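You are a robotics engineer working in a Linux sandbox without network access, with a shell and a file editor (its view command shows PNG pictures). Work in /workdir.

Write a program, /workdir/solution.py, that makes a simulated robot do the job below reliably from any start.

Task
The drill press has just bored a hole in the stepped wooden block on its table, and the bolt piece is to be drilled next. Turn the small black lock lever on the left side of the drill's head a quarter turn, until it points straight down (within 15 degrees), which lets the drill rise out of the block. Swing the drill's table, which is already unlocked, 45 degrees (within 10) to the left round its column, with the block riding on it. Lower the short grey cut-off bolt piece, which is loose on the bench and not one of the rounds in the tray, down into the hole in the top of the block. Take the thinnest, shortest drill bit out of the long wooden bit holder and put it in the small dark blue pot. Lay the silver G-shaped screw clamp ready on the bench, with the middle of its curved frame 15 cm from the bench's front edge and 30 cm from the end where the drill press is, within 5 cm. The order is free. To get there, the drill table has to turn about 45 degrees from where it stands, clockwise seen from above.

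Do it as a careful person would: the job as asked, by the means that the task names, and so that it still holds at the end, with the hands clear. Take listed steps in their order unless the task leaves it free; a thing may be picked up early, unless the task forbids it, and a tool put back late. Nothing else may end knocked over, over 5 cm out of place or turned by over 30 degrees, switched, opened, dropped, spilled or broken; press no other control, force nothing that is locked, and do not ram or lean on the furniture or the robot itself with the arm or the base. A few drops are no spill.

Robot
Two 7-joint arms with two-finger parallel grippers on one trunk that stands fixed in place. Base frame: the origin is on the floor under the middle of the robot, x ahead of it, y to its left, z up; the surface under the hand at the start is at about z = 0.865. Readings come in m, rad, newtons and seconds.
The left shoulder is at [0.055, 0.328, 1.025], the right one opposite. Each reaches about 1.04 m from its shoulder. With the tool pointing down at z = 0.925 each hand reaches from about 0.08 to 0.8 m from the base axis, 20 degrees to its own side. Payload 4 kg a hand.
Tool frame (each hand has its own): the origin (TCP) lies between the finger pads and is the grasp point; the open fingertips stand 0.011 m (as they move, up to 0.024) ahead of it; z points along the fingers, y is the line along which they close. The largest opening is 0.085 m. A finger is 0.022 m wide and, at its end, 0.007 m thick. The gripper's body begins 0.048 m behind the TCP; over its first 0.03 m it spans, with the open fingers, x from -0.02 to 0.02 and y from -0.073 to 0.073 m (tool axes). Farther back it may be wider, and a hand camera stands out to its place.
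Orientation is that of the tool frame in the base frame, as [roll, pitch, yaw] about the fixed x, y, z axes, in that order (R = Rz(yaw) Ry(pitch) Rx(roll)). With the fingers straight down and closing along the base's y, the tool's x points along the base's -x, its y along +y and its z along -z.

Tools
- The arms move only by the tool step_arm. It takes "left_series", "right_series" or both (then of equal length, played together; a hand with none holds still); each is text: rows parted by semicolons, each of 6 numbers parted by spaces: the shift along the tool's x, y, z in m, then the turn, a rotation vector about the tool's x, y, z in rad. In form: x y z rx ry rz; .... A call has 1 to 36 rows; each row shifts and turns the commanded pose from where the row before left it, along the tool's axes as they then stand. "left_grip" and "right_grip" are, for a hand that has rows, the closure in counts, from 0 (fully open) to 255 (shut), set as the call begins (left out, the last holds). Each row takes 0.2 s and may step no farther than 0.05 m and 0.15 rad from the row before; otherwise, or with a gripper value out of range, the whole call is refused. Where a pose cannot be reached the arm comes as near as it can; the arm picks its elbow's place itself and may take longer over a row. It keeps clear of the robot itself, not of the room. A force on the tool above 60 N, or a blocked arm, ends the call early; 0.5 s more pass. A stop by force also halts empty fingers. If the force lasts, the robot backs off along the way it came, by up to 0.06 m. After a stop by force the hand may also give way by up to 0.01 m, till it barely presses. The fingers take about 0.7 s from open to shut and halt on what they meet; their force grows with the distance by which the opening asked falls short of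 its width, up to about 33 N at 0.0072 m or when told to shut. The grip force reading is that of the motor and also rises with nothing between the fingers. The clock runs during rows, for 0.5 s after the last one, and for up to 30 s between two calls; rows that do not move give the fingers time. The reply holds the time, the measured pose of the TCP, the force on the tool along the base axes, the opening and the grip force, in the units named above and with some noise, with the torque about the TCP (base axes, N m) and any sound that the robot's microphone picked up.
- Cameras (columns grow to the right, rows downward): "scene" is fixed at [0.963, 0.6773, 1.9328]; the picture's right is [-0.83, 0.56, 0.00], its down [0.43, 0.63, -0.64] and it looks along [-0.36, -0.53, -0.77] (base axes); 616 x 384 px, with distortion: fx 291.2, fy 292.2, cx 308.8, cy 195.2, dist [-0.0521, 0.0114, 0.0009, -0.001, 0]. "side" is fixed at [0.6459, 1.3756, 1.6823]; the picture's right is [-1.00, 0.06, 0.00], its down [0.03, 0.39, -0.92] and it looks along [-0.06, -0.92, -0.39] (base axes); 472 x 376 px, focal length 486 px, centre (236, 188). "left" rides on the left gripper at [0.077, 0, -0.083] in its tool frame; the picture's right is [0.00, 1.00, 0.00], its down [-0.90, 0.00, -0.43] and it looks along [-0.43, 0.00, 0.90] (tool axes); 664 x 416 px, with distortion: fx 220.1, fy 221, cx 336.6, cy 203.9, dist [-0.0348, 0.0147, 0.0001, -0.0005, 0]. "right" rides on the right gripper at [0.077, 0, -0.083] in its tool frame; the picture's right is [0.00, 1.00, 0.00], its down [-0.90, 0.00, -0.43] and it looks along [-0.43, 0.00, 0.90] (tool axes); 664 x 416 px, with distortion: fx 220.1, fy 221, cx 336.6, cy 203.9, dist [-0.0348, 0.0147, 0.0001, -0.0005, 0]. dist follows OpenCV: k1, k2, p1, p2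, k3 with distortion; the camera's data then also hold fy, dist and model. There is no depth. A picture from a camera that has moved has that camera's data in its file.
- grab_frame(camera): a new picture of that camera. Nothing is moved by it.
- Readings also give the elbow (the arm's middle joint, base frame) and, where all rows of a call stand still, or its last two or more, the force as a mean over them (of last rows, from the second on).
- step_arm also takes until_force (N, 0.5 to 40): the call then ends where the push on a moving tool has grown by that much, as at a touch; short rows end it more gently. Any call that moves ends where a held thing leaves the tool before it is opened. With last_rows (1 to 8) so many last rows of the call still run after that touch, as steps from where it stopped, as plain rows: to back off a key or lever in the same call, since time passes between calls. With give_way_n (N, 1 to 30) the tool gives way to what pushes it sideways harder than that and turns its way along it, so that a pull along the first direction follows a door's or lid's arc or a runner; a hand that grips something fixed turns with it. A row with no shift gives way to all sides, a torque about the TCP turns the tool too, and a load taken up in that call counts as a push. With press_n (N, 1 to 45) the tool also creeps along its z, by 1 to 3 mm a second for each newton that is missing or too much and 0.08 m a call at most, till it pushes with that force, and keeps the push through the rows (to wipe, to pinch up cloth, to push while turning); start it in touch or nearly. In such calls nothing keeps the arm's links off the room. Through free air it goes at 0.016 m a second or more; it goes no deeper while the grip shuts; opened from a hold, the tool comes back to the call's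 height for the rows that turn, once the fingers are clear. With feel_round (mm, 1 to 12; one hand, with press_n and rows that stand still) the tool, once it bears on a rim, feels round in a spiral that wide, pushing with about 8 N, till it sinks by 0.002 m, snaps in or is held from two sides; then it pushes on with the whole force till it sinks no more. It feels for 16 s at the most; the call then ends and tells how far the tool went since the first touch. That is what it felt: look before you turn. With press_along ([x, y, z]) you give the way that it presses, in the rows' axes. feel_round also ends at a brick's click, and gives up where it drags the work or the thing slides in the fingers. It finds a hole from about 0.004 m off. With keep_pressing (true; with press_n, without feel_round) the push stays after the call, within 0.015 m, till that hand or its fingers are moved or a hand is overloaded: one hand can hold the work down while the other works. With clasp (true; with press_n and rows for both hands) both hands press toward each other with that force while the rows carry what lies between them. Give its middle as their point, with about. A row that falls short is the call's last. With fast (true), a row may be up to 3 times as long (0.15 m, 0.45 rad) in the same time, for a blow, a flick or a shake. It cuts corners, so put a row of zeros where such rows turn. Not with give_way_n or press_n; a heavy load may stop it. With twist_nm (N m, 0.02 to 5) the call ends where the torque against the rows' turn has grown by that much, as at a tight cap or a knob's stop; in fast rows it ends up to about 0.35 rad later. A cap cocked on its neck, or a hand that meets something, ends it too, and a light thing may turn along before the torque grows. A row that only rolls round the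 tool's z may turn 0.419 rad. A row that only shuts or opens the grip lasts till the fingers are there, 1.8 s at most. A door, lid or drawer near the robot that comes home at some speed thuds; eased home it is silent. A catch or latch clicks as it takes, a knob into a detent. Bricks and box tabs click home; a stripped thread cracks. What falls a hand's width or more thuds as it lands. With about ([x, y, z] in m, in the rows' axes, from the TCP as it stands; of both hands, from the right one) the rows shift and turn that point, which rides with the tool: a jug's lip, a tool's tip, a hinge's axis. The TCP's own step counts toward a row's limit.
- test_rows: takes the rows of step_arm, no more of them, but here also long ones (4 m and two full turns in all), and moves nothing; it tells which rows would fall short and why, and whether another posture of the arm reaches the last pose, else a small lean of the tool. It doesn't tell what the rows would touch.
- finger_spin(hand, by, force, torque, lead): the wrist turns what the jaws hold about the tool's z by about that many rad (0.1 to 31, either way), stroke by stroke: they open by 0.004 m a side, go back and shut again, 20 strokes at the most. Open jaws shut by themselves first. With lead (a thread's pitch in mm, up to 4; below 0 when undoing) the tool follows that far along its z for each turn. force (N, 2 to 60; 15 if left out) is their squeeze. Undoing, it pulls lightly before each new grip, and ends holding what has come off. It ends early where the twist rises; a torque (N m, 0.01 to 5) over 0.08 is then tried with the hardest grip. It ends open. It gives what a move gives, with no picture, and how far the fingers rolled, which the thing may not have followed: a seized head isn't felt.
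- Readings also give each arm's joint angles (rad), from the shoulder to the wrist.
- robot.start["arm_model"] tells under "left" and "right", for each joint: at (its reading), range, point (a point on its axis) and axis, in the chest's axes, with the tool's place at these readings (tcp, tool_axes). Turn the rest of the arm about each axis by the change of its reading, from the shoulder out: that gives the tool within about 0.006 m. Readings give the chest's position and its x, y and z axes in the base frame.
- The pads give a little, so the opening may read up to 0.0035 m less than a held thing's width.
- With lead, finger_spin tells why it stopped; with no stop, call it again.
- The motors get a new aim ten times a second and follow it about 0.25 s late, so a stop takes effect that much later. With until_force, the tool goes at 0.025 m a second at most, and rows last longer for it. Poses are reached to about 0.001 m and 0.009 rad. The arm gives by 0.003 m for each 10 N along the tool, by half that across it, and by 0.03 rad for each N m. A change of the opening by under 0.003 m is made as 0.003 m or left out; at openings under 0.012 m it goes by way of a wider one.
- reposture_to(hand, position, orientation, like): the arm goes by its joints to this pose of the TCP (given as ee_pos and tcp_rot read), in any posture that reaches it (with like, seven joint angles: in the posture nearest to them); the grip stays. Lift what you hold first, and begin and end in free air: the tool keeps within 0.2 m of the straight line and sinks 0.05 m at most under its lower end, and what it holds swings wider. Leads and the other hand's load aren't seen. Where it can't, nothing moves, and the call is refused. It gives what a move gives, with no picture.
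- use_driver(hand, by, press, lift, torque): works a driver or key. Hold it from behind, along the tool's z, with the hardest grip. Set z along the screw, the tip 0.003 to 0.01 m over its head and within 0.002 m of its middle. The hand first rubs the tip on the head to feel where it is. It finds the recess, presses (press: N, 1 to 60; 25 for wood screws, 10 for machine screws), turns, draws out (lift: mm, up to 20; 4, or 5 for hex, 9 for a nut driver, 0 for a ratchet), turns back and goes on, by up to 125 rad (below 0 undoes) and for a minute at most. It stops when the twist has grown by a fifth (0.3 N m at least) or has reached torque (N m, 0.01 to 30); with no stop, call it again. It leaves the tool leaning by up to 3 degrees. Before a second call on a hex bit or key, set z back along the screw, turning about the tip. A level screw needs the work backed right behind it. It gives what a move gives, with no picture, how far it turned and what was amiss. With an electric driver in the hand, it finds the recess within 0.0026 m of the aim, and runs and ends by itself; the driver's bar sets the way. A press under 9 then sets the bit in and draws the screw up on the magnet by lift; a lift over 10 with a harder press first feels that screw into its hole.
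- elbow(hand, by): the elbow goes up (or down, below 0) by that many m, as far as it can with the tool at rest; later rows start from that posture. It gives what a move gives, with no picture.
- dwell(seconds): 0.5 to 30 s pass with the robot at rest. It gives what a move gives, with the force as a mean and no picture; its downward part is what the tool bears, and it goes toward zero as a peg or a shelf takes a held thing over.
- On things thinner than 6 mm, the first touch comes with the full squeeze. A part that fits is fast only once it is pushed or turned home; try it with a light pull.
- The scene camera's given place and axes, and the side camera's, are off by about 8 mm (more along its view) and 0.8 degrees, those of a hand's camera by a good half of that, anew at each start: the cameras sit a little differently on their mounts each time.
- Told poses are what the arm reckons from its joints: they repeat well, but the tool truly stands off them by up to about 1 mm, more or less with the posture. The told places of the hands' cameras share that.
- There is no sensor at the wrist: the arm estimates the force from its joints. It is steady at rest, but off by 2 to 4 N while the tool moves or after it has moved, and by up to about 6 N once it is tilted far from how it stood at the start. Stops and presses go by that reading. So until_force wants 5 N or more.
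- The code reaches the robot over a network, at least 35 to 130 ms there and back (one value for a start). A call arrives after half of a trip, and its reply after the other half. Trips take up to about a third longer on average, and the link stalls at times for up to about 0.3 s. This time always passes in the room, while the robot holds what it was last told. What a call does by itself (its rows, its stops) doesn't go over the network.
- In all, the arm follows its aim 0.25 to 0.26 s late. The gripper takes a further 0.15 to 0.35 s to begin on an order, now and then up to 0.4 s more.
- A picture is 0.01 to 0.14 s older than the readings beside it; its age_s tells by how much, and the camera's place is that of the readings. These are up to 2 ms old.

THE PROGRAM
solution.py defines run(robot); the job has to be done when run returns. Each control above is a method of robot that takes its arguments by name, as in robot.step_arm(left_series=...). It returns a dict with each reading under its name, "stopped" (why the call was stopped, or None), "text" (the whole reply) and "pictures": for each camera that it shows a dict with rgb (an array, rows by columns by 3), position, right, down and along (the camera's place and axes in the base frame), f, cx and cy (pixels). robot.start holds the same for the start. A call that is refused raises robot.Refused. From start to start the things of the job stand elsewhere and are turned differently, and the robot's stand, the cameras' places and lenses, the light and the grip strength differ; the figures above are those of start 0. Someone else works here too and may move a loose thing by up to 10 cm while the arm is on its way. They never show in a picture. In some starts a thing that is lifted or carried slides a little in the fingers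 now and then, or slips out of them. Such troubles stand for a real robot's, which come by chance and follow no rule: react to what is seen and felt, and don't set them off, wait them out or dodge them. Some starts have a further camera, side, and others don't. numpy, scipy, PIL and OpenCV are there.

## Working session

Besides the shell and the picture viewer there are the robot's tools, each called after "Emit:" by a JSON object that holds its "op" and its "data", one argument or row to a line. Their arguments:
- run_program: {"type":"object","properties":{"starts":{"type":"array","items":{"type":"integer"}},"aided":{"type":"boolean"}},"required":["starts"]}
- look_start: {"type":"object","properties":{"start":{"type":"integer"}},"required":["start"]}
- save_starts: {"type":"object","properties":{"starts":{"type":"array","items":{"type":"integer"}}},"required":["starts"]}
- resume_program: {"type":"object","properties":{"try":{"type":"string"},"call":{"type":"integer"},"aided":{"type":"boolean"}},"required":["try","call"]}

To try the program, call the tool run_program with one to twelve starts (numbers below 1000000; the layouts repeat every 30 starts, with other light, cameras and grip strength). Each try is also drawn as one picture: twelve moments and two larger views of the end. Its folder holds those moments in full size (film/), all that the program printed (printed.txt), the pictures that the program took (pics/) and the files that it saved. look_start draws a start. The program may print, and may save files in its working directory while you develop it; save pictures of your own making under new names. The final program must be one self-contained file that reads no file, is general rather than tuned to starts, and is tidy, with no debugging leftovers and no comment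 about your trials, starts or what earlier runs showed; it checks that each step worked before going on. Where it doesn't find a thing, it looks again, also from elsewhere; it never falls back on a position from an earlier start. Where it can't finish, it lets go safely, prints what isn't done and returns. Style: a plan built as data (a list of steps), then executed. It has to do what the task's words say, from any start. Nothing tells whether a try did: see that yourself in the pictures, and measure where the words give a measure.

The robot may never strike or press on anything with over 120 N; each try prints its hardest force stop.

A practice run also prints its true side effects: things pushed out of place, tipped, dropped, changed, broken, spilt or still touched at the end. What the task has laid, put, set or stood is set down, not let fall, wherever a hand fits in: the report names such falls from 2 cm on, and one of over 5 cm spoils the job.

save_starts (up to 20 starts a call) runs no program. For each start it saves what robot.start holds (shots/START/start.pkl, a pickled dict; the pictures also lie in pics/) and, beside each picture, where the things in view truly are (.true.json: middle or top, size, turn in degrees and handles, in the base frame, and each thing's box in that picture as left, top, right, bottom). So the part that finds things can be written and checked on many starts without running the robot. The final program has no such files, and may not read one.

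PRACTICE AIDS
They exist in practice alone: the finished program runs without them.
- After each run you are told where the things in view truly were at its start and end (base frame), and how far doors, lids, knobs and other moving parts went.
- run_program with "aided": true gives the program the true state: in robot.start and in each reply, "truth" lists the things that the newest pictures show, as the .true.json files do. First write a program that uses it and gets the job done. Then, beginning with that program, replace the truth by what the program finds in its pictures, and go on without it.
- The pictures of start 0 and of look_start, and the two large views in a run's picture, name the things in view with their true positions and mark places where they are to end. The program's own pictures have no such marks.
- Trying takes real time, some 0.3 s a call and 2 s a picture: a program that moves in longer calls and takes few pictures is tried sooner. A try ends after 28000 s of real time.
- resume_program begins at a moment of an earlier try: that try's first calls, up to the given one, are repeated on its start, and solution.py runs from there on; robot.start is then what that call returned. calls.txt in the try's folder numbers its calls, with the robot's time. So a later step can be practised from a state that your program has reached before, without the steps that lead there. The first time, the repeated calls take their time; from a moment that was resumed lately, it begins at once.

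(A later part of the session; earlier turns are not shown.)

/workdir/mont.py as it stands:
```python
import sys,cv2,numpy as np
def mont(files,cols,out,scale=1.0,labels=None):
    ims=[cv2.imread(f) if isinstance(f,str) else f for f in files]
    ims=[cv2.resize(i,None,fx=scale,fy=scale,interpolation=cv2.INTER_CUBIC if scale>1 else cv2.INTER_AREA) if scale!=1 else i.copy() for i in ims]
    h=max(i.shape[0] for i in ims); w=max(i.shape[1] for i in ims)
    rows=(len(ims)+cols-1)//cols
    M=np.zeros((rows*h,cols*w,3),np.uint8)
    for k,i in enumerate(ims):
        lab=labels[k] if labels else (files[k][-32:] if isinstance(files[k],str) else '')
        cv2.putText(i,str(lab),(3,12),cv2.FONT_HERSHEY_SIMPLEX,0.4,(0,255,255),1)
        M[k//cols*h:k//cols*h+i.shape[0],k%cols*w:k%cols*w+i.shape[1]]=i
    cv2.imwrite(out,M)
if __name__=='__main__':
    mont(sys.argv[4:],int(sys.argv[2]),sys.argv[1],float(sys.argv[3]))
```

Emit:
{"op": "run_program", "data": {
  "starts": [200,201,202,203,204]
}}

```text
start 200: the program ran to its end; ended at 446 s after 225 calls; force stops 0; side effects: none; picture: runs/060_start200/film.png
truly, at the start (base frame, m): quill lock lever middle [0.61, -0.303, 1.272], turned to 90.0 degrees (shut 0.0, open 90.0); drill table middle [0.676, -0.347, 0.978], turned to 0.0 degrees (shut 0.0, open 60.0); cut-off bolt piece middle [0.627, -0.037, 0.878], turned -28.0 degrees; holding block bore top [0.652, -0.361, 1.009], turned -90.0 degrees; 3 mm drill bit middle [0.91, 0.386, 0.903], turned 30.0 degrees; dip pot middle [0.833, -0.1, 0.89], turned -4.0 degrees; rusty screw clamp middle [0.552, 0.095, 0.877], turned -90.0 degrees; workbench top [0.65, 0.49, 0.865], turned -90.0 degrees; start button middle [0.589, -0.347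, 1.289], slid to -0.0 (shut 0.0, open 0.004); chuck sleeve middle [0.652, -0.361, 1.155], turned to 0.0 degrees (shut -290.0, open 700.0); 9.5 mm drill bit middle [0.652, -0.361, 1.089], turned -90.0 degrees; chuck collar middle [0.652, -0.361, 1.179], turned to -0.0 degrees (shut 0.0, open 360.0); speed dial middle [0.582, -0.367, 1.319], turned to -0.0 degrees (shut 0.0, open 220.0); vice screw middle [0.57, 0.319, 0.908], turned to -0.0 degrees (shut -4200.0, open 3540.0); split holding block middle [0.652, -0.355, 1.01], turned -90.0 degrees; quill middle [0.652, -0.361, 1.256], slid to -0.0 (shut -0.036, open 0.014)
truly, at the end (base frame, m): quill lock lever middle [0.635, -0.301, 1.247], turned to -0.0 degrees (shut 0.0, open 90.0); drill table middle [0.709, -0.273, 0.978], turned to 45.2 degrees (shut 0.0, open 60.0); holding block bore top [0.685, -0.263, 1.009], turned -137.0 degrees; dip pot middle [0.833, -0.1, 0.89], turned -4.0 degrees; rusty screw clamp middle [0.34, -0.137, 0.877], turned -90.0 degrees; workbench top [0.65, 0.49, 0.865], turned -90.0 degrees; speed dial middle [0.582, -0.367, 1.319], turned to -0.0 degrees (shut 0.0, open 220.0); start button middle [0.589, -0.347, 1.289], slid to -0.0 (shut 0.0, open 0.004); feed handle middle [0.692, -0.443, 1.298], turned to -121.3 degrees (shut -122.0, open 48.0); chuck sleeve middle [0.652, -0.361, 1.191], turned to 0.0 degrees (shut -290.0, open 700.0); chuck collar middle [0.652, -0.361, 1.215], turned to -0.0 degrees (shut 0.0, open 360.0); 9.5 mm drill bit middle [0.652, -0.361, 1.125], turned -90.0 degrees; quill middle [0.652, -0.361, 1.292], slid to -0.036 (shut -0.036, open 0.014); vice jaw middle [0.57, 0.41, 0.897], slid to -0.0 (shut -0.035, open 0.03); drill vice middle [0.57, 0.397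, 0.893], turned -90.0 degrees
truly, parts that move: quill lock lever turns from 0 (shut) to 90 (open) degrees: 90 at the start, -0 to 90 on the way, -0 at the end; drill table turns from 0 (shut) to 60 (open) degrees: 0 at the start, 0 to 45.2 on the way, 45.2 at the end; start button slides from 0 (shut) to 4 (open) mm: -0 at the start, -0 to -0 on the way, -0 at the end; chuck sleeve turns from -290 (shut) to 700 (open) degrees: 0 at the start, 0 to 0 on the way, 0 at the end; chuck collar turns from 0 (shut) to 360 (open) degrees: -0 at the start, -0 to -0 on the way, -0 at the end; speed dial turns from 0 (shut) to 220 (open) degrees: -0 at the start, -0 to -0 on the way, -0 at the end; vice screw turns from -4200 (shut) to 3540 (open) degrees: -0 at the start, -0 to -0 on the way, -0 at the end; quill slides from -36 (shut) to 14 (open) mm: -0 at the start, -36 to -0 on the way, -36 at the end
The job is done.

start 201: the program ran to its end; ended at 411 s after 213 calls; force stops 0; side effects: none; picture: runs/060_start201/film.png
truly, at the start (base frame, m): quill lock lever middle [0.61, -0.303, 1.272], turned to 90.0 degrees (shut 0.0, open 90.0); drill table middle [0.676, -0.347, 0.978], turned to 0.0 degrees (shut 0.0, open 60.0); cut-off bolt piece middle [0.35, -0.109, 0.878], turned 112.0 degrees; holding block bore top [0.652, -0.361, 1.009], turned -90.0 degrees; dip pot middle [0.828, -0.129, 0.89], turned 62.0 degrees; rusty screw clamp middle [0.552, 0.095, 0.877], turned -90.0 degrees; workbench top [0.65, 0.49, 0.865], turned -90.0 degrees; start button middle [0.589, -0.347, 1.289], slid to -0.0 (shut 0.0, open 0.004); chuck sleeve middle [0.652, -0.361, 1.155], turned to 0.0 degrees (shut -290.0, open 700.0); 9.5 mm drill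 bit middle [0.652, -0.361, 1.089], turned -90.0 degrees; chuck collar middle [0.652, -0.361, 1.179], turned to -0.0 degrees (shut 0.0, open 360.0); speed dial middle [0.582, -0.367, 1.319], turned to -0.0 degrees (shut 0.0, open 220.0); vice screw middle [0.57, 0.319, 0.908], turned to -0.0 degrees (shut -4200.0, open 3540.0); split holding block middle [0.652, -0.355, 1.01], turned -90.0 degrees; quill middle [0.652, -0.361, 1.256], slid to -0.0 (shut -0.036, open 0.014); vice jaw middle [0.57, 0.41, 0.897], slid to -0.0 (shut -0.035, open 0.03)
truly, at the end (base frame, m): quill lock lever middle [0.635, -0.301, 1.247], turned to -0.0 degrees (shut 0.0, open 90.0); drill table middle [0.708, -0.274, 0.978], turned to 44.6 degrees (shut 0.0, open 60.0); holding block bore top [0.686, -0.266, 1.009], turned -136.0 degrees; dip pot middle [0.828, -0.129, 0.89], turned 62.0 degrees; rusty screw clamp middle [0.341, -0.137, 0.877], turned -90.0 degrees; workbench top [0.65, 0.49, 0.865], turned -90.0 degrees; pine offcut middle [0.55, 0.64, 0.875], turned -78.0 degrees; speed dial middle [0.582, -0.367, 1.319], turned to -0.0 degrees (shut 0.0, open 220.0); start button middle [0.589, -0.347, 1.289], slid to -0.0 (shut 0.0, open 0.004); feed handle middle [0.692, -0.443, 1.298], turned to -121.3 degrees (shut -122.0, open 48.0); chuck sleeve middle [0.652, -0.361, 1.191], turned to 0.0 degrees (shut -290.0, open 700.0); chuck collar middle [0.652, -0.361, 1.215], turned to -0.0 degrees (shut 0.0, open 360.0); 9.5 mm drill bit middle [0.652, -0.361, 1.125], turned -90.0 degrees; pine packer middle [0.64, 0.63, 0.881], turned -98.0 degrees; quill middle [0.652, -0.361, 1.292], slid to -0.036 (shut -0.036, open 0.014); vice jaw middle [0.57, 0.41, 0.897], slid to -0.0 (shut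 -0.035, open 0.03)
truly, parts that move: quill lock lever turns from 0 (shut) to 90 (open) degrees: 90 at the start, -0 to 90 on the way, -0 at the end; drill table turns from 0 (shut) to 60 (open) degrees: 0 at the start, 0 to 44.6 on the way, 44.6 at the end; start button slides from 0 (shut) to 4 (open) mm: -0 at the start, -0 to -0 on the way, -0 at the end; chuck sleeve turns from -290 (shut) to 700 (open) degrees: 0 at the start, 0 to 0 on the way, 0 at the end; chuck collar turns from 0 (shut) to 360 (open) degrees: -0 at the start, -0 to -0 on the way, -0 at the end; speed dial turns from 0 (shut) to 220 (open) degrees: -0 at the start, -0 to -0 on the way, -0 at the end; vice screw turns from -4200 (shut) to 3540 (open) degrees: -0 at the start, -0 to -0 on the way, -0 at the end; quill slides from -36 (shut) to 14 (open) mm: -0 at the start, -36 to -0 on the way, -36 at the end
The job is done.

start 202: the program ran to its end; ended at 469 s after 242 calls; force stops 0; side effects: none; picture: runs/060_start202/film.png
truly, at the start (base frame, m): quill lock lever middle [0.66, -0.253, 1.272], turned to 90.0 degrees (shut 0.0, open 90.0); drill table middle [0.726, -0.297, 0.978], turned to 0.0 degrees (shut 0.0, open 60.0); cut-off bolt piece middle [0.633, -0.182, 0.878], turned 48.0 degrees; holding block bore top [0.702, -0.311, 1.009], turned -90.0 degrees; dip pot middle [0.875, 0.25, 0.89], turned 81.0 degrees; rusty screw clamp middle [0.602, 0.145, 0.877], turned -90.0 degrees; workbench top [0.7, 0.54, 0.865], turned -90.0 degrees; start button middle [0.639, -0.297, 1.289], slid to -0.0 (shut 0.0, open 0.004); speed dial middle [0.632, -0.317, 1.319], turned to -0.0 degrees (shut 0.0, open 220.0); chuck sleeve middle [0.702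, -0.311, 1.155], turned to 0.0 degrees (shut -290.0, open 700.0); 9.5 mm drill bit middle [0.702, -0.311, 1.089], turned -90.0 degrees; chuck collar middle [0.702, -0.311, 1.179], turned to -0.0 degrees (shut 0.0, open 360.0); vice screw middle [0.62, 0.369, 0.908], turned to -0.0 degrees (shut -4200.0, open 3540.0); quill middle [0.702, -0.311, 1.256], slid to -0.0 (shut -0.036, open 0.014); split holding block middle [0.702, -0.305, 1.01], turned -90.0 degrees; vice jaw middle [0.62, 0.46, 0.897], slid to -0.0 (shut -0.035, open 0.03)
truly, at the end (base frame, m): quill lock lever middle [0.685, -0.251, 1.247], turned to -0.0 degrees (shut 0.0, open 90.0); drill table middle [0.759, -0.223, 0.978], turned to 45.1 degrees (shut 0.0, open 60.0); holding block bore top [0.725, -0.22, 1.009], turned -138.0 degrees; dip pot middle [0.875, 0.25, 0.89], turned 81.0 degrees; rusty screw clamp middle [0.388, -0.088, 0.877], turned -87.0 degrees; workbench top [0.7, 0.54, 0.865], turned -90.0 degrees; vice jaw middle [0.62, 0.46, 0.897], slid to -0.0 (shut -0.035, open 0.03); drill vice middle [0.62, 0.447, 0.893], turned -90.0 degrees
truly, parts that move: quill lock lever turns from 0 (shut) to 90 (open) degrees: 90 at the start, -0 to 90 on the way, -0 at the end; drill table turns from 0 (shut) to 60 (open) degrees: 0 at the start, 0 to 45.1 on the way, 45.1 at the end; start button slides from 0 (shut) to 4 (open) mm: -0 at the start, -0 to -0 on the way, -0 at the end; speed dial turns from 0 (shut) to 220 (open) degrees: -0 at the start, -0 to -0 on the way, -0 at the end; chuck sleeve turns from -290 (shut) to 700 (open) degrees: 0 at the start, 0 to 0 on the way, 0 at the end; chuck collar turns from 0 (shut) to 360 (open) degrees: -0 at the start, -0 to -0 on the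 way, -0 at the end; vice screw turns from -4200 (shut) to 3540 (open) degrees: -0 at the start, -0 to -0 on the way, -0 at the end; quill slides from -36 (shut) to 14 (open) mm: -0 at the start, -36 to -0 on the way, -36 at the end
lay the clamp ready: the clamp did not come between the fingers
The job is done.

start 203: the program ran to its end; ended at 421 s after 219 calls; force stops 0; side effects: none; picture: runs/060_start203/film.png
truly, at the start (base frame, m): quill lock lever middle [0.61, -0.403, 1.272], turned to 90.0 degrees (shut 0.0, open 90.0); drill table middle [0.676, -0.447, 0.978], turned to 0.0 degrees (shut 0.0, open 60.0); cut-off bolt piece middle [0.278, -0.232, 0.878], turned -16.0 degrees; holding block bore top [0.652, -0.461, 1.009], turned -90.0 degrees; dip pot middle [1.002, 0.077, 0.89], turned 130.0 degrees; rusty screw clamp middle [0.536, -0.003, 0.877], turned -92.0 degrees; workbench top [0.65, 0.39, 0.865], turned -90.0 degrees; start button middle [0.589, -0.447, 1.289], slid to -0.0 (shut 0.0, open 0.004); vice jaw middle [0.57, 0.31, 0.897], slid to -0.0 (shut -0.035, open 0.03); chuck sleeve middle [0.652, -0.461, 1.155], turned to 0.0 degrees (shut -290.0, open 700.0); 9.5 mm drill bit middle [0.652, -0.461, 1.089], turned -90.0 degrees; chuck collar middle [0.652, -0.461, 1.179], turned to -0.0 degrees (shut 0.0, open 360.0); speed dial middle [0.582, -0.467, 1.319], turned to -0.0 degrees (shut 0.0, open 220.0); vice screw middle [0.57, 0.219, 0.908], turned to -0.0 degrees (shut -4200.0, open 3540.0); drill vice middle [0.57, 0.297, 0.893], turned -90.0 degrees; split holding block middle [0.652, -0.455, 1.01], turned -90.0 degrees
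truly, at the end (base frame, m): quill lock lever middle [0.635, -0.401, 1.247], turned to -0.0 degrees (shut 0.0, open 90.0); drill table middle [0.709, -0.373, 0.978], turned to 45.6 degrees (shut 0.0, open 60.0); holding block bore top [0.684, -0.365, 1.009], turned -137.0 degrees; 3 mm drill bit middle [0.99, 0.072, 0.898], turned 60.0 degrees; dip pot middle [1.002, 0.077, 0.89], turned 130.0 degrees; rusty screw clamp middle [0.341, -0.237, 0.877], turned -92.0 degrees; workbench top [0.65, 0.39, 0.865], turned -90.0 degrees; speed dial middle [0.582, -0.467, 1.319], turned to -0.0 degrees (shut 0.0, open 220.0); start button middle [0.589, -0.447, 1.289], slid to -0.0 (shut 0.0, open 0.004); chuck sleeve middle [0.652, -0.461, 1.191], turned to 0.0 degrees (shut -290.0, open 700.0); chuck collar middle [0.652, -0.461, 1.215], turned to -0.0 degrees (shut 0.0, open 360.0); 9.5 mm drill bit middle [0.652, -0.461, 1.125], turned -90.0 degrees; quill middle [0.652, -0.461, 1.292], slid to -0.036 (shut -0.036, open 0.014); feed handle middle [0.692, -0.543, 1.298], turned to -121.3 degrees (shut -122.0, open 48.0); pine packer middle [0.64, 0.53, 0.881], turned -98.0 degrees; clamp screw middle [0.3, -0.342, 0.878], turned to -0.0 degrees (shut -6120.0, open 10440.0)
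truly, parts that move: quill lock lever turns from 0 (shut) to 90 (open) degrees: 90 at the start, -0 to 90 on the way, -0 at the end; drill table turns from 0 (shut) to 60 (open) degrees: 0 at the start, 0 to 45.6 on the way, 45.6 at the end; start button slides from 0 (shut) to 4 (open) mm: -0 at the start, -0 to -0 on the way, -0 at the end; vice jaw slides from -35 (shut) to 30 (open) mm: -0 at the start, -0 to -0 on the way, -0 at the end; chuck sleeve turns from -290 (shut) to 700 (open) degrees: 0 at the start, 0 to 0 on the way, 0 at the end; chuck collar turns from 0 (shut) to 360 (open) degrees: -0 at the start, -0 to -0 on the way, -0 at the end; speed dial turns from 0 (shut) to 220 (open) degrees: -0 at the start, -0 to -0 on the way, -0 at the end; vice screw turns from -4200 (shut) to 3540 (open) degrees: -0 at the start, -0 to -0 on the way, -0 at the end
The job is done.

start 204: the program ran to its end; ended at 654 s after 352 calls; force stops 0; side effects: none; picture: runs/060_start204/film.png
truly, at the start (base frame, m): quill lock lever middle [0.61, -0.203, 1.272], turned to 90.0 degrees (shut 0.0, open 90.0); drill table middle [0.676, -0.247, 0.978], turned to 0.0 degrees (shut 0.0, open 60.0); cut-off bolt piece middle [0.295, -0.006, 0.878], turned -34.0 degrees; holding block bore top [0.652, -0.261, 1.009], turned -90.0 degrees; dip pot middle [0.822, 0.094, 0.89], turned -25.0 degrees; rusty screw clamp middle [0.569, 0.093, 0.877], turned -80.0 degrees; workbench top [0.65, 0.59, 0.865], turned -90.0 degrees; chuck sleeve middle [0.652, -0.261, 1.155], turned to 0.0 degrees (shut -290.0, open 700.0); 9.5 mm drill bit middle [0.652, -0.261, 1.089], turned -90.0 degrees; chuck collar middle [0.652, -0.261, 1.179], turned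 to -0.0 degrees (shut 0.0, open 360.0); vice screw middle [0.57, 0.419, 0.908], turned to -0.0 degrees (shut -4200.0, open 3540.0); quill middle [0.652, -0.261, 1.256], slid to -0.0 (shut -0.036, open 0.014); split holding block middle [0.652, -0.255, 1.01], turned -90.0 degrees; vice jaw middle [0.57, 0.51, 0.897], slid to -0.0 (shut -0.035, open 0.03); drill vice middle [0.57, 0.497, 0.893], turned -90.0 degrees; feed handle middle [0.692, -0.343, 1.298], turned to -0.0 degrees (shut -122.0, open 48.0)
truly, at the end (base frame, m): quill lock lever middle [0.635, -0.201, 1.247], turned to -0.0 degrees (shut 0.0, open 90.0); drill table middle [0.708, -0.174, 0.978], turned to 44.7 degrees (shut 0.0, open 60.0); holding block bore top [0.685, -0.164, 1.009], turned -139.0 degrees; 3 mm drill bit middle [0.858, 0.208, 0.866], turned 15.0 degrees; dip pot middle [0.822, 0.094, 0.89], turned -25.0 degrees; rusty screw clamp middle [0.341, -0.039, 0.877], turned -80.0 degrees; workbench top [0.65, 0.59, 0.865], turned -90.0 degrees; pine offcut middle [0.55, 0.74, 0.875], turned -78.0 degrees; vice jaw middle [0.57, 0.51, 0.897], slid to -0.0 (shut -0.035, open 0.03); drill vice middle [0.57, 0.497, 0.893], turned -90.0 degrees; vice screw middle [0.57, 0.419, 0.908], turned to -0.0 degrees (shut -4200.0, open 3540.0); pine packer middle [0.64, 0.73, 0.881], turned -98.0 degrees
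truly, parts that move: quill lock lever turns from 0 (shut) to 90 (open) degrees: 90 at the start, -0 to 90 on the way, -0 at the end; drill table turns from 0 (shut) to 60 (open) degrees: 0 at the start, 0 to 44.7 on the way, 44.7 at the end; chuck sleeve turns from -290 (shut) to 700 (open) degrees: 0 at the start, 0 to 0 on the way, 0 at the end; chuck collar turns from 0 (shut) to 360 (open) degrees: -0 at the start, -0 to -0 on the way, -0 at the end; vice screw turns from -4200 (shut) to 3540 (open) degrees: -0 at the start, -0 to -0 on the way, -0 at the end; quill slides from -36 (shut) to 14 (open) mm: -0 at the start, -36 to -0 on the way, -36 at the end; vice jaw slides from -35 (shut) to 30 (open) mm: -0 at the start, -0 to -0 on the way, -0 at the end; feed handle turns from -122 (shut) to 48 (open) degrees: -0 at the start, -121.3 to -0 on the way, -121.3 at the end
put the bit in the pot: the bit slipped out of the fingers
put the bit in the pot: neither arm finds a clear way to the bit
put the bit in the pot: neither arm finds a clear way to the bit
put the bit in the pot: neither arm finds a clear way to the bit
put the bit in the pot: neither arm finds a clear way to the bit
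put the bit in the pot: neither arm finds a clear way to the bit
put the bit in the pot: neither arm finds a clear way to the bit
put the bit in the pot: neither arm finds a clear way to the bit
put the bit in the pot: neither arm finds a clear way to the bit
put the bit in the pot: neither arm finds a clear way to the bit
Not done: put the bit in the pot.
```

```bash
cd /workdir && ls && wc -l p*.py solution.py && cat vf.py && ls runs | tail -20
```

```text
__pycache__
build.sh
chk.py
dev.py
driver.py
drops.json
dv.py
e1.py
ed.py
exp1.py
exp2.py
exp3.py
exp4.py
exp5.py
exp6.py
exp7.py
exp8.py
exp9.py
fake.py
holes.pkl
kin.py
mont.py
old
p0_head.py
p1_arm.py
p2_cell.py
p3_cam.py
p4_fit.py
p5_things.py
p6_scene.py
p7_job.py
p8_plan.py
picks.pkl
pics
pots.pkl
rep.py
runs
rv.py
sh.py
shots
solution.py
start0
t1.py
t10.py
t11.py
t12.py
t13.py
t14.py
t15.py
t16.py
t17.py
t18.py
t19.py
t2.py
t20.py
t21.py
t22.py
t23.py
t24.py
t25.py
t26.py
t27.py
t28.py
t28b.py
t29.py
t3.py
t30.py
t31.py
t32.py
t33.py
t34.py
t35.py
t36.py
t37.py
t38.py
t39.py
t4.py
t40.py
t41.py
t42.py
t43.py
t44.py
t45.py
t46.py
t47.py
t48.py
t49.py
t5.py
t50.py
t51.py
t6.py
t7.py
t8.py
t9.py
tables.pkl
tr.py
v
v.png
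vf.py
zoom.py
   201 p0_head.py
   439 p1_arm.py
    74 p2_cell.py
   222 p3_cam.py
   182 p4_fit.py
   195 p5_things.py
   326 p6_scene.py
   360 p7_job.py
    54 p8_plan.py
  2053 solution.py
  4106 total
"""vf.py RUN [start=potx,poty ...]: the program's last close pictures of the hole and the pot"""
import sys,glob,json,cv2,numpy as np,tr
from mont import mont
run=sys.argv[1]; over=dict(a.split('=') for a in sys.argv[2:])
ims=[];labs=[]
for d in sorted(glob.glob(f'runs/{run}_start*'),key=lambda d:int(d.split('start')[1])):
    n=int(d.split('start')[1]); T=tr.truth(n%30); w=np.array(T['workbench']['top'])
    pot=np.array(T['dip pot']['centre'],float)
    if str(n) in over: pot[:2]=list(map(float,over[str(n)].split(',')))
    hole=np.array([w[0]+0.033,w[1]-0.757,1.033])
    for name,p,size in (('hole',hole,0.04),('pot',pot+[0,0,0.01],0.05)):
        got=[]
        for f in sorted(glob.glob(d+'/pics/*.json'),key=lambda f:int(f.split('/')[-1].split('_')[0])):
            if 'left' not in f and 'right' not in f: continue
            c=json.load(open(f)); v=p-c['position']; l=np.array([v@c['right'],v@c['down'],v@c['along']])
            if np.linalg.norm(v)<0.4 and l[2]>0.93*np.linalg.norm(v):
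                u=l[:2]/l[2]*c['f']+[c['cx'],c['cy']]; r=int(size/l[2]*c['f'])
                im=cv2.getRectSubPix(cv2.imread(f[:-4]+'png'),(2*r,2*r),tuple(map(float,u)))
                im=cv2.resize(im,(230,230),interpolation=cv2.INTER_CUBIC)
                if name=='pot': im=(255*(im/255.)**0.6).astype(np.uint8)
                got.append((im,'%d %s %s'%(n,name,f.split('/')[-1][:-5])))
        for im,l in ([(np.zeros((230,230,3),np.uint8),'')]*2+got)[-2:]: ims.append(im); labs.append(l)
mont(ims,4,'v.png',1,labs)
054_start0
055_start0
055_start1
055_start11
055_start15
055_start20
055_start8
056_start8
057_start8
058_start8
059_start1
059_start13
059_start20
059_start27
059_start8
060_start200
060_start201
060_start202
060_start203
060_start204
```

```bash
cd /workdir && cat p7*.py
```

```text
# ---------------------------------------------------------------- the job

TABLE_TURN = 45.0
CLAMP_GOAL = (0.15, 0.30, 0.0)
CLAMP_MIDDLE = np.array([0.012, 0.0, 0.0])
APPROACH, LIFT = 0.07, 0.045
POTTING = Limits(0.017, ("pot", "bench", "clutter"))
LEVER_WIDTH, LEVER_OPENING = 0.0145, 0.0365

# The bolt fits its hole more closely than the arm can aim. So it is dipped in leaning, swept from side to side, and
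# stood up while it draws the light block along by the hole's far wall. Each row tells where the lowest edge of its
# foot is from the hole's mouth (toward the lean, aside and up, in mm), and the lean in degrees. The first row lies
# on the block's top, where the height is felt.
HOOKING = ((12, 0, 0, 18), (11, 0, 2.5, 18), (1.5, 0, 2, 18), (1.5, 0, -2, 18), (2.5, 2, -2, 18), (4, -2, -2, 18),
           (5, 1, -2, 18), (6.5, 0, -2, 18), (10, 0, -2, 8), (12, 0, -2.3, 0), (12.5, 0, -3.5, -2), (12.5, 0, -9.5, 0))


def grasp_poses(hold, frame):
    return [hold.pose(frame.to_base(foot), frame.yaw + azimuth, tilt) for foot, azimuth, tilt, _ in hold.grasps]


def setting(frames, hold):
    """The ways to set a held thing down at one of these frames, the first by preference, and their limits."""
    ways = [Way([raised(pose, LIFT), pose], 0.3 * k, frame)
            for k, frame in enumerate(frames) for pose in grasp_poses(hold, frame)]
    return ways, Limits(hold.width, (hold.name, "bench", "clutter", "holder"), hold)


class Job(Scene):
    """The steps of the job, and what tells that each of them is done."""

    def __init__(self, robot):
        super().__init__(robot)
        self.reachable_bolt = None
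        self.misses = []

    # ------------------------------------------------------------ taking and setting down

    def taking(self, hold, margin=0.004, onward=()):
        """The ways to take a thing from where it is, and their limits. Ways like one that has missed cost more."""
        frame, ways = self.at[hold.name], []
        for k, pose in enumerate(grasp_poses(hold, frame)):
            before = backed(pose, APPROACH)
            missed = sum(norm(before[0] - place) < 0.017 for place in self.misses)
            ways.append(Way([before, pose, raised(pose, LIFT)], hold.cost + hold.grasps[k][3] + 2 * missed, k))
        under = [name for name, solid in self.ledges() if solid.distance(frame.origin) < 0.002]
        return ways, Limits(hold.opening, (hold.name, "bench", "clutter", *under), margin=margin, onward=onward)

    def best_hold(self, name, later, margin=0.004):
        """The arm and the hold that suit best both the taking of a thing and its later move, or None."""
        holds = HOLDS[name][self.at[name].fallen]
        return self.cell.cheapest({hold: [self.taking(hold, margin), later(hold)] for hold in holds})

    def pick(self, name, later):
        """Take a loose thing in a posture that suits its later move, and lift it; give the arm that holds it."""
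        self.know(name)
        arm, hold = self.best_hold(name, later) or (None, None)
        if not arm:
            self.unsure.add(name)
            raise NoWay(f"neither arm finds a clear way to the {name}")
        self.cell.use(arm).grip(hold.opening)
        onward = [pose for _, way, _ in arm.rank(*later(hold))[:1]
                  for pose in (arm.detours(way.poses[0])[3], *way.poses)]
        way = arm.reach(*self.taking(hold, onward=onward))
        if not self.is_still_there(name, arm):
            raise Trouble(f"the {name} is no longer where it was seen")
        if name not in self.before:
            self.note_taking(name)
        there = arm.feel(grasp_poses(hold, self.at[name])[way.note], 9) < 0.004 and self.is_still_there(name, arm)
        if there and self.at[name].fallen:  # only fingertips that touch the ground get under the middle of a lying rod
            arm.feel(raised((arm.place, arm.axes), -0.005), 6, 0.001)
        seen_foot = (self.at[name].to_base(hold.grasps[way.note][0]) - arm.place) @ arm.axes
        self.unsure.add(name)
        if not (there and 0.6 * hold.width < arm.grip(0) + 0.001 < 1.2 * hold.width + 0.002):
            self.misses.append(way.poses[0][0])
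            arm.grip(hold.opening)
            arm.glide(way.poses[0], pace=0.015, contact=True)
            raise Trouble(f"the {name} did not come between the fingers")
        del self.cell.room[name]
        self.note_taking(name)
        arm.hold = replace(hold, foot=hold.foot + np.clip(seen_foot - hold.foot, -0.003, 0.003) * [1, 0, 1])
        arm.shift(LIFT * UP, pace=0.006)
        return arm

    def let_go(self, arm, *way_out):
        """Open the fingers, and take them off the thing through these poses, or else upward."""
        hold, arm.hold = arm.hold, None
        arm.grip(hold.width + 0.014)
        arm.glide(*way_out or [raised((arm.place, arm.axes), LIFT)], pace=0.015, contact=True)

    def set_down(self, arm, frames):
        """Set what an arm holds down at one of these frames."""
        name = arm.hold.name
        way = arm.reach(*setting(frames, arm.hold))
        if arm.feel(raised(way.poses[1], 0.006), 9) < 0.003:
            arm.feel(raised(way.poses[1], -0.001), 9, 0.001)
        self.note(name, way.note)
        self.let_go(arm)

    def spots_for(self, name):
        """Bare places for a thing, in easy reach before the drill."""
        drill = self.at["drill"]
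        near = drill.origin + (0.6 if name == "bit" else 0.33) * heading(drill.yaw + (125 if name == "bit" else 150))
        spots = [replace(self.at[name], origin=spot) for spot in self.bare_spots(near)[:4]]
        if not spots:
            raise Trouble(f"there is no bare spot for the {name}")
        return spots

    def bring_nearer(self, name):
        spots = self.spots_for(name)
        self.set_down(self.pick(name, partial(setting, spots)), spots)

    def recover(self):
        """After trouble: set down what a hand still holds, and note where a thing has slipped out."""
        for arm in self.cell.arms.values():
            name = arm.hold and arm.hold.name
            with suppress(Trouble):
                if name and not arm.has_slipped:
                    self.set_down(arm, [self.at[name]] if name == "clamp" else self.spots_for(name))
            with suppress(Trouble):
                if arm.hold and not arm.has_slipped:
                    arm.feel(raised((arm.place, arm.axes), BENCH_HEIGHT - arm.foot[2]), 9)
            if arm.hold:
                self.note(name, Frame(self.ground_under(arm.foot), self.at[name].yaw, fallen=name != "clamp"))
                self.let_go(arm)

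    def clear_hands(self):
        for arm in self.cell.arms.values():
            self.cell.park(arm)

    def hands_are_clear(self):
        return len(self.cell.parked) == len(HANDS)

    # ------------------------------------------------------------ the lock lever

    def lever_pose(self, angle, fingers, side):
        """The pose, with the fingers along this line, that holds the lever's handle at this angle below level."""
        along = self.at["head"].moved(yaw=180, lean=90 + angle)
        closing = side * unit(np.cross(along.axes[:, 2], fingers))
        axes = np.stack([np.cross(closing, fingers), closing, fingers], 1)
        return backed((along.to_base((0, 0, 0.046)), axes), 0.012)

    def turning(self):
        """The ways to take the lever by its handle and turn it down, and their limits."""
        ways = []
        for slant, pitch, side in product((0, 12, 24, 36), (0, 12, -12), (1, -1)):
            grasp = aim(self.at["head"].yaw - 90 + slant, pitch)[:, 2], side
            poses = [self.lever_pose(angle, *grasp) for angle in np.linspace(self.lever_angle, 95, 5)]
            poses = [backed(poses[0], 0.06), *poses, backed(poses[-1], 0.05)]
            ways.append(Way(poses, (slant + abs(pitch)) / 25, grasp))
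        return ways, Limits(LEVER_OPENING, ("lever",))

    def turn_lever(self):
        head = self.know("head")
        if self.lever_is_down():
            return
        arm = self.cell.choose(self.turning())
        arm.grip(LEVER_OPENING)
        way = arm.reach(*self.turning())
        self.unsure.add("head")
        lag = np.zeros(3)
        held = arm.feel(way.poses[1], 12) < 0.004 and abs(arm.grip(0) - LEVER_WIDTH) < 0.005
        for _ in range(4 * held):
            x, _, z = head.to_local(arm.place + 0.012 * arm.axes[:, 2])
            self.lever_angle = np.degrees(np.arctan2(-z, -x))
            if self.lever_angle > 85:
                break
            poses = [self.lever_pose(angle, *way.note) for angle in np.linspace(self.lever_angle, 95, 8)[1:]]
            lag = lag + poses[-1][0] - arm.place if arm.glide(*poses, pace=0.012, contact=True) else np.zeros(3)
        arm.shift(-lag)
        arm.grip(LEVER_OPENING)
        self.note_head(head.moved(COLUMN_FROM_LEVER))
        arm.shift(-0.06 * arm.axes[:, 2])
        self.know("head")

    def lever_is_down(self):
        return self.is_known("head") and self.lever_angle >= 82 and self.drill_is_up

    # ------------------------------------------------------------ the table

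    def pushing(self, goal):
        """The ways to push the table's edge round to this angle with shut fingers, and their limits."""
        start, drill = self.table_angle(), self.at["drill"]
        side, ways = (-1 if goal > start else 1), []
        for slant, follow, pitch in product((15, 0, 30, -15), (0.8, 0.4), (35, 50)):
            poses = []
            for angle in np.linspace(start + 5 * side, goal, 8):
                axes = aim(drill.yaw - start - side * slant - follow * (angle - start), pitch)
                poses.append(backed((drill.moved(yaw=-angle).to_base((-0.198, 0.094 * side, 0.116)), axes), 0.016))
            ways.append(Way([backed(poses[0], APPROACH), *poses], abs(slant - 15) / 30 + (0.8 - follow), side))
        return ways, Limits(0, ("table",))

    def push_table(self, goal):
        self.know("table")
        if abs(self.table_angle() - goal) < 4:
            return
        arm = self.cell.choose(self.pushing(goal))
        arm.grip(0)
        way = arm.reach(*self.pushing(goal))
        self.unsure.add("table")
        if arm.feel(way.poses[1], 12) < 0.004:
            arm.glide(*way.poses[2:], pace=0.005, until_force=40, contact=True)
            nearest = np.argmin([norm(place - arm.place) for place, _ in way.poses[1:]])
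            self.note_table(np.linspace(self.table_angle(), goal, len(way.poses) - 1)[nearest])
            arm.shift(0.012 * way.note * self.at["table"].axes[:, 1])
        arm.shift(-APPROACH * arm.axes[:, 2])
        self.know("table")

    def push_table_aside(self):
        """Uncover what is under the table: swing it, or if it is swung, swing it back."""
        self.push_table(TABLE_TURN if self.table_angle() < TABLE_TURN / 2 else 0.0)

    def swing_table(self):
        self.push_table(TABLE_TURN)

    def table_is_swung(self):
        return self.is_known("table") and abs(self.table_angle() - TABLE_TURN) < 5

    # ------------------------------------------------------------ the bolt piece

    def hooking(self, hold, azimuth):
        """The poses of HOOKING for a hand with this hold and azimuth."""
        lean = Frame(self.at["block"].origin, azimuth + 180 * (hold.pitch > 30))
        side = np.round(heading(lean.yaw) @ heading(azimuth))
        by_edge = replace(hold, foot=hold.foot + side * BOLT_RADIUS * heading(0) @ aim(0, hold.pitch))
        return [by_edge.pose(lean.to_base(np.array(edge) / 1000), azimuth, side * tilt) for *edge, tilt in HOOKING]

    def inserting(self, hold):
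        """The ways to lower the held bolt into the block's hole from where the hand sees that, and their limits."""
        ways = []
        for azimuth in range(0, 360, 15) if hold.can_stand else ():
            view = self.at["block"].origin + 0.052 * UP - 0.038 * heading(azimuth), aim(azimuth, 50)
            touch, *_, deepest = self.hooking(hold, azimuth)
            ways.append(Way([view, touch, deepest], note=azimuth))
        return ways, Limits(0.025, ("block",), hold)

    def free_bolt(self):
        """See to it that the bolt can be taken to the hole with the table swung; if need be, put it elsewhere."""
        try:
            self.know("bolt")
        except Lost:
            self.push_table_aside()
            raise
        with self.table_imagined_at(TABLE_TURN):
            if self.bolt_is_in() or self.best_hold("bolt", self.inserting, 0.008):
                self.reachable_bolt = self.at["bolt"]
                return
        if not self.is_on_table("bolt") and not self.best_hold("bolt", partial(setting, self.spots_for("bolt"))):
            self.push_table_aside()
        self.bring_nearer("bolt")

    def bolt_is_free(self):
        return self.bolt_is_in() or self.is_known("bolt") and self.at["bolt"] is self.reachable_bolt

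    def hook_bolt(self, arm):
        """Try to lower the held bolt into the hole; True if its foot has sunk in."""
        azimuth = arm.reach(*self.inserting(arm.hold)).note
        self.see_hole(arm.look())
        touch, *poses = self.hooking(arm.hold, azimuth)
        arm.glide(raised(touch, 0.006), pace=0.01)
        met_nothing = arm.glide(raised(touch, -0.014), pace=0.002, contact=True, until_force=6)
        if met_nothing or arm.place[2] > touch[0][2] + 0.005:
            raise Trouble("the bolt does not meet the block where it should")
        poses = [raised(pose, arm.place[2] - touch[0][2]) for pose in poses]
        arm.glide(*poses, pace=0.001, contact=True, until_force=12)
        self.note("block", replace(self.at["block"], origin=at_height(arm.foot, self.at["block"].origin[2])))
        return arm.place[2] - poses[-1][0][2] < 0.004

    def insert_bolt(self):
        arm, block = self.pick("bolt", self.inserting), self.at["block"]
        for _ in range(3):
            if self.hook_bolt(arm):
                arm.shift(at_height(block.origin - arm.foot, 0.001), pace=0.002, until_force=12)
                self.note("block", replace(block, origin=at_height(arm.foot, block.origin[2])))
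                self.note("bolt", self.at["block"].moved((0, 0, -0.024)))
                self.let_go(arm)
                return self.know("bolt")
            arm.shift(0.015 * UP, pace=0.005)
        raise Trouble("the bolt does not go into the hole")

    def bolt_is_in(self):
        return "bolt" in self.inside

    # ------------------------------------------------------------ the drill bit

    def release_way(self, arm, hold, azimuth):
        """The way, with about this azimuth, that brings the held bit deepest into the pot and leaves the hand room."""
        pot, balls = self.at["pot"].origin, hand_balls(POTTING.opening)
        fingers = corners((-0.011, 0.011), (-0.016, 0.016), (0.024, -0.02))
        solids = self.solids("holder", "wall", "clutter", "clamp")
        pitch, least_rise = (hold.pitch, 0.82) if hold.can_stand else (22, 0.2)

        def judge(changes):
            """Costs of turning the hand and of shifting the bit's foot from the pot's middle, and the hand's poses."""
            axes = turn(changes[:, :3]) @ aim(azimuth, pitch)
            foot, shank = changes[:, 3:] + POT_HEIGHT / 2 * UP, axes @ (UP @ aim(0, hold.pitch))
            place, depth = pot + foot - axes @ hold.foot, np.maximum(POT_HEIGHT - foot[:, 2:], 0)
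            at_rim, middle = foot + depth * shank / shank[:, 2:], foot + BIT_LENGTH / 2 * shank
            aside = np.maximum(norm(foot[:, :2]), norm(at_rim[:, :2]))
            centres, tips = (place[:, None] + local @ np.swapaxes(axes, 1, 2) for local in (balls[:, :3], fingers))
            gap = np.min([solid.distance(centres) - balls[:, 3] for solid in solids], (0, 2))
            slack = arm.chain.slack(place + (depth + 0.005) * UP, axes)
            height = foot[:, 2] - POT_FLOOR
            faults = np.c_[0.0055 - gap, aside - 0.017, norm(middle[:, :2]) - 0.017, 0.004 - slack, 0.007 - height,
                           (least_rise - shank[:, 2]) / 10, pot[2] + POT_HEIGHT + 0.003 - tips[..., 2].min(1)]
            own = np.interp(height, (0, 0.012, 0.034, 0.1), (0, 0.5, 7, 100)) + 40 * aside + norm(changes[:, :3])
            room = 60 * np.maximum(0.025 - gap, 0) + 40 * np.maximum(0.025 - slack, 0)
            return own + 5000 * np.maximum(faults, 0).sum(1), room, place, axes, depth

        best = climb(lambda changes: -sum(judge(changes)[:2]), (0.2, 0.2, 0.1, 0.008, 0.008, 0.015), 22, 200)[0]
        cost, _, place, axes, depth = (part[0] for part in judge(best[None]))
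        above = place + (depth + 0.005) * UP, axes
        return Way([backed(raised(above, 0.025), 0.02), above, (place, axes)], cost)

    def potting(self, hold):
        """The ways to lower the held bit into the pot, and their limits."""
        arm = min(self.cell.arms.values(), key=lambda arm: norm(arm.shoulder - self.at["bit"].origin))
        azimuth = bearing(self.at["pot"].origin - arm.shoulder)
        ways = [self.release_way(arm, hold, azimuth + aside) for aside in (-45, -22, 0, 22, 45)]
        return ways, replace(POTTING, hold=hold)

    def move_bit(self):
        self.know("pot")
        self.know("bit")
        if self.bit_is_in():
            return
        arm, doubted = self.pick("bit", self.potting), None
        for _ in range(4):
            pot = self.know("pot")
            before, above, inside = arm.reach(*self.potting(arm.hold)).poses
            arm.glide(above, pace=0.015)
            seen_twice = doubted and norm(pot.origin - doubted.origin) < 0.005
            if arm.feel(inside, 6) < 0.012 and (seen_twice or is_over_pot(arm.look(), pot)):
                self.let_go(arm, above, before)
                self.note("bit", Frame(pot.origin, fallen=True))
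                return self.know("bit")
            arm.glide(above, before, pace=0.01, contact=True)
            self.unsure.add("pot")
            doubted = pot
        raise Trouble("the bit does not go into the pot")

    def bit_is_in(self):
        return "bit" in self.inside

    # ------------------------------------------------------------ the clamp

    def clamp_goals(self):
        goal, yaw = self.at["bench"].to_base(CLAMP_GOAL), self.at["clamp"].yaw
        return [Frame(goal, yaw + aside).moved(-CLAMP_MIDDLE) for aside in (0, 15, -15, 35, -35, 60, -60)]

    def lay_clamp(self):
        self.know("clamp")
        if not self.clamp_is_laid():
            self.set_down(self.pick("clamp", partial(setting, self.clamp_goals())), self.clamp_goals())
            self.know("clamp")

    def clamp_is_laid(self):
        return self.is_known("clamp") and norm(self.at["clamp"].origin - self.clamp_goals()[0].origin) < 0.02
```

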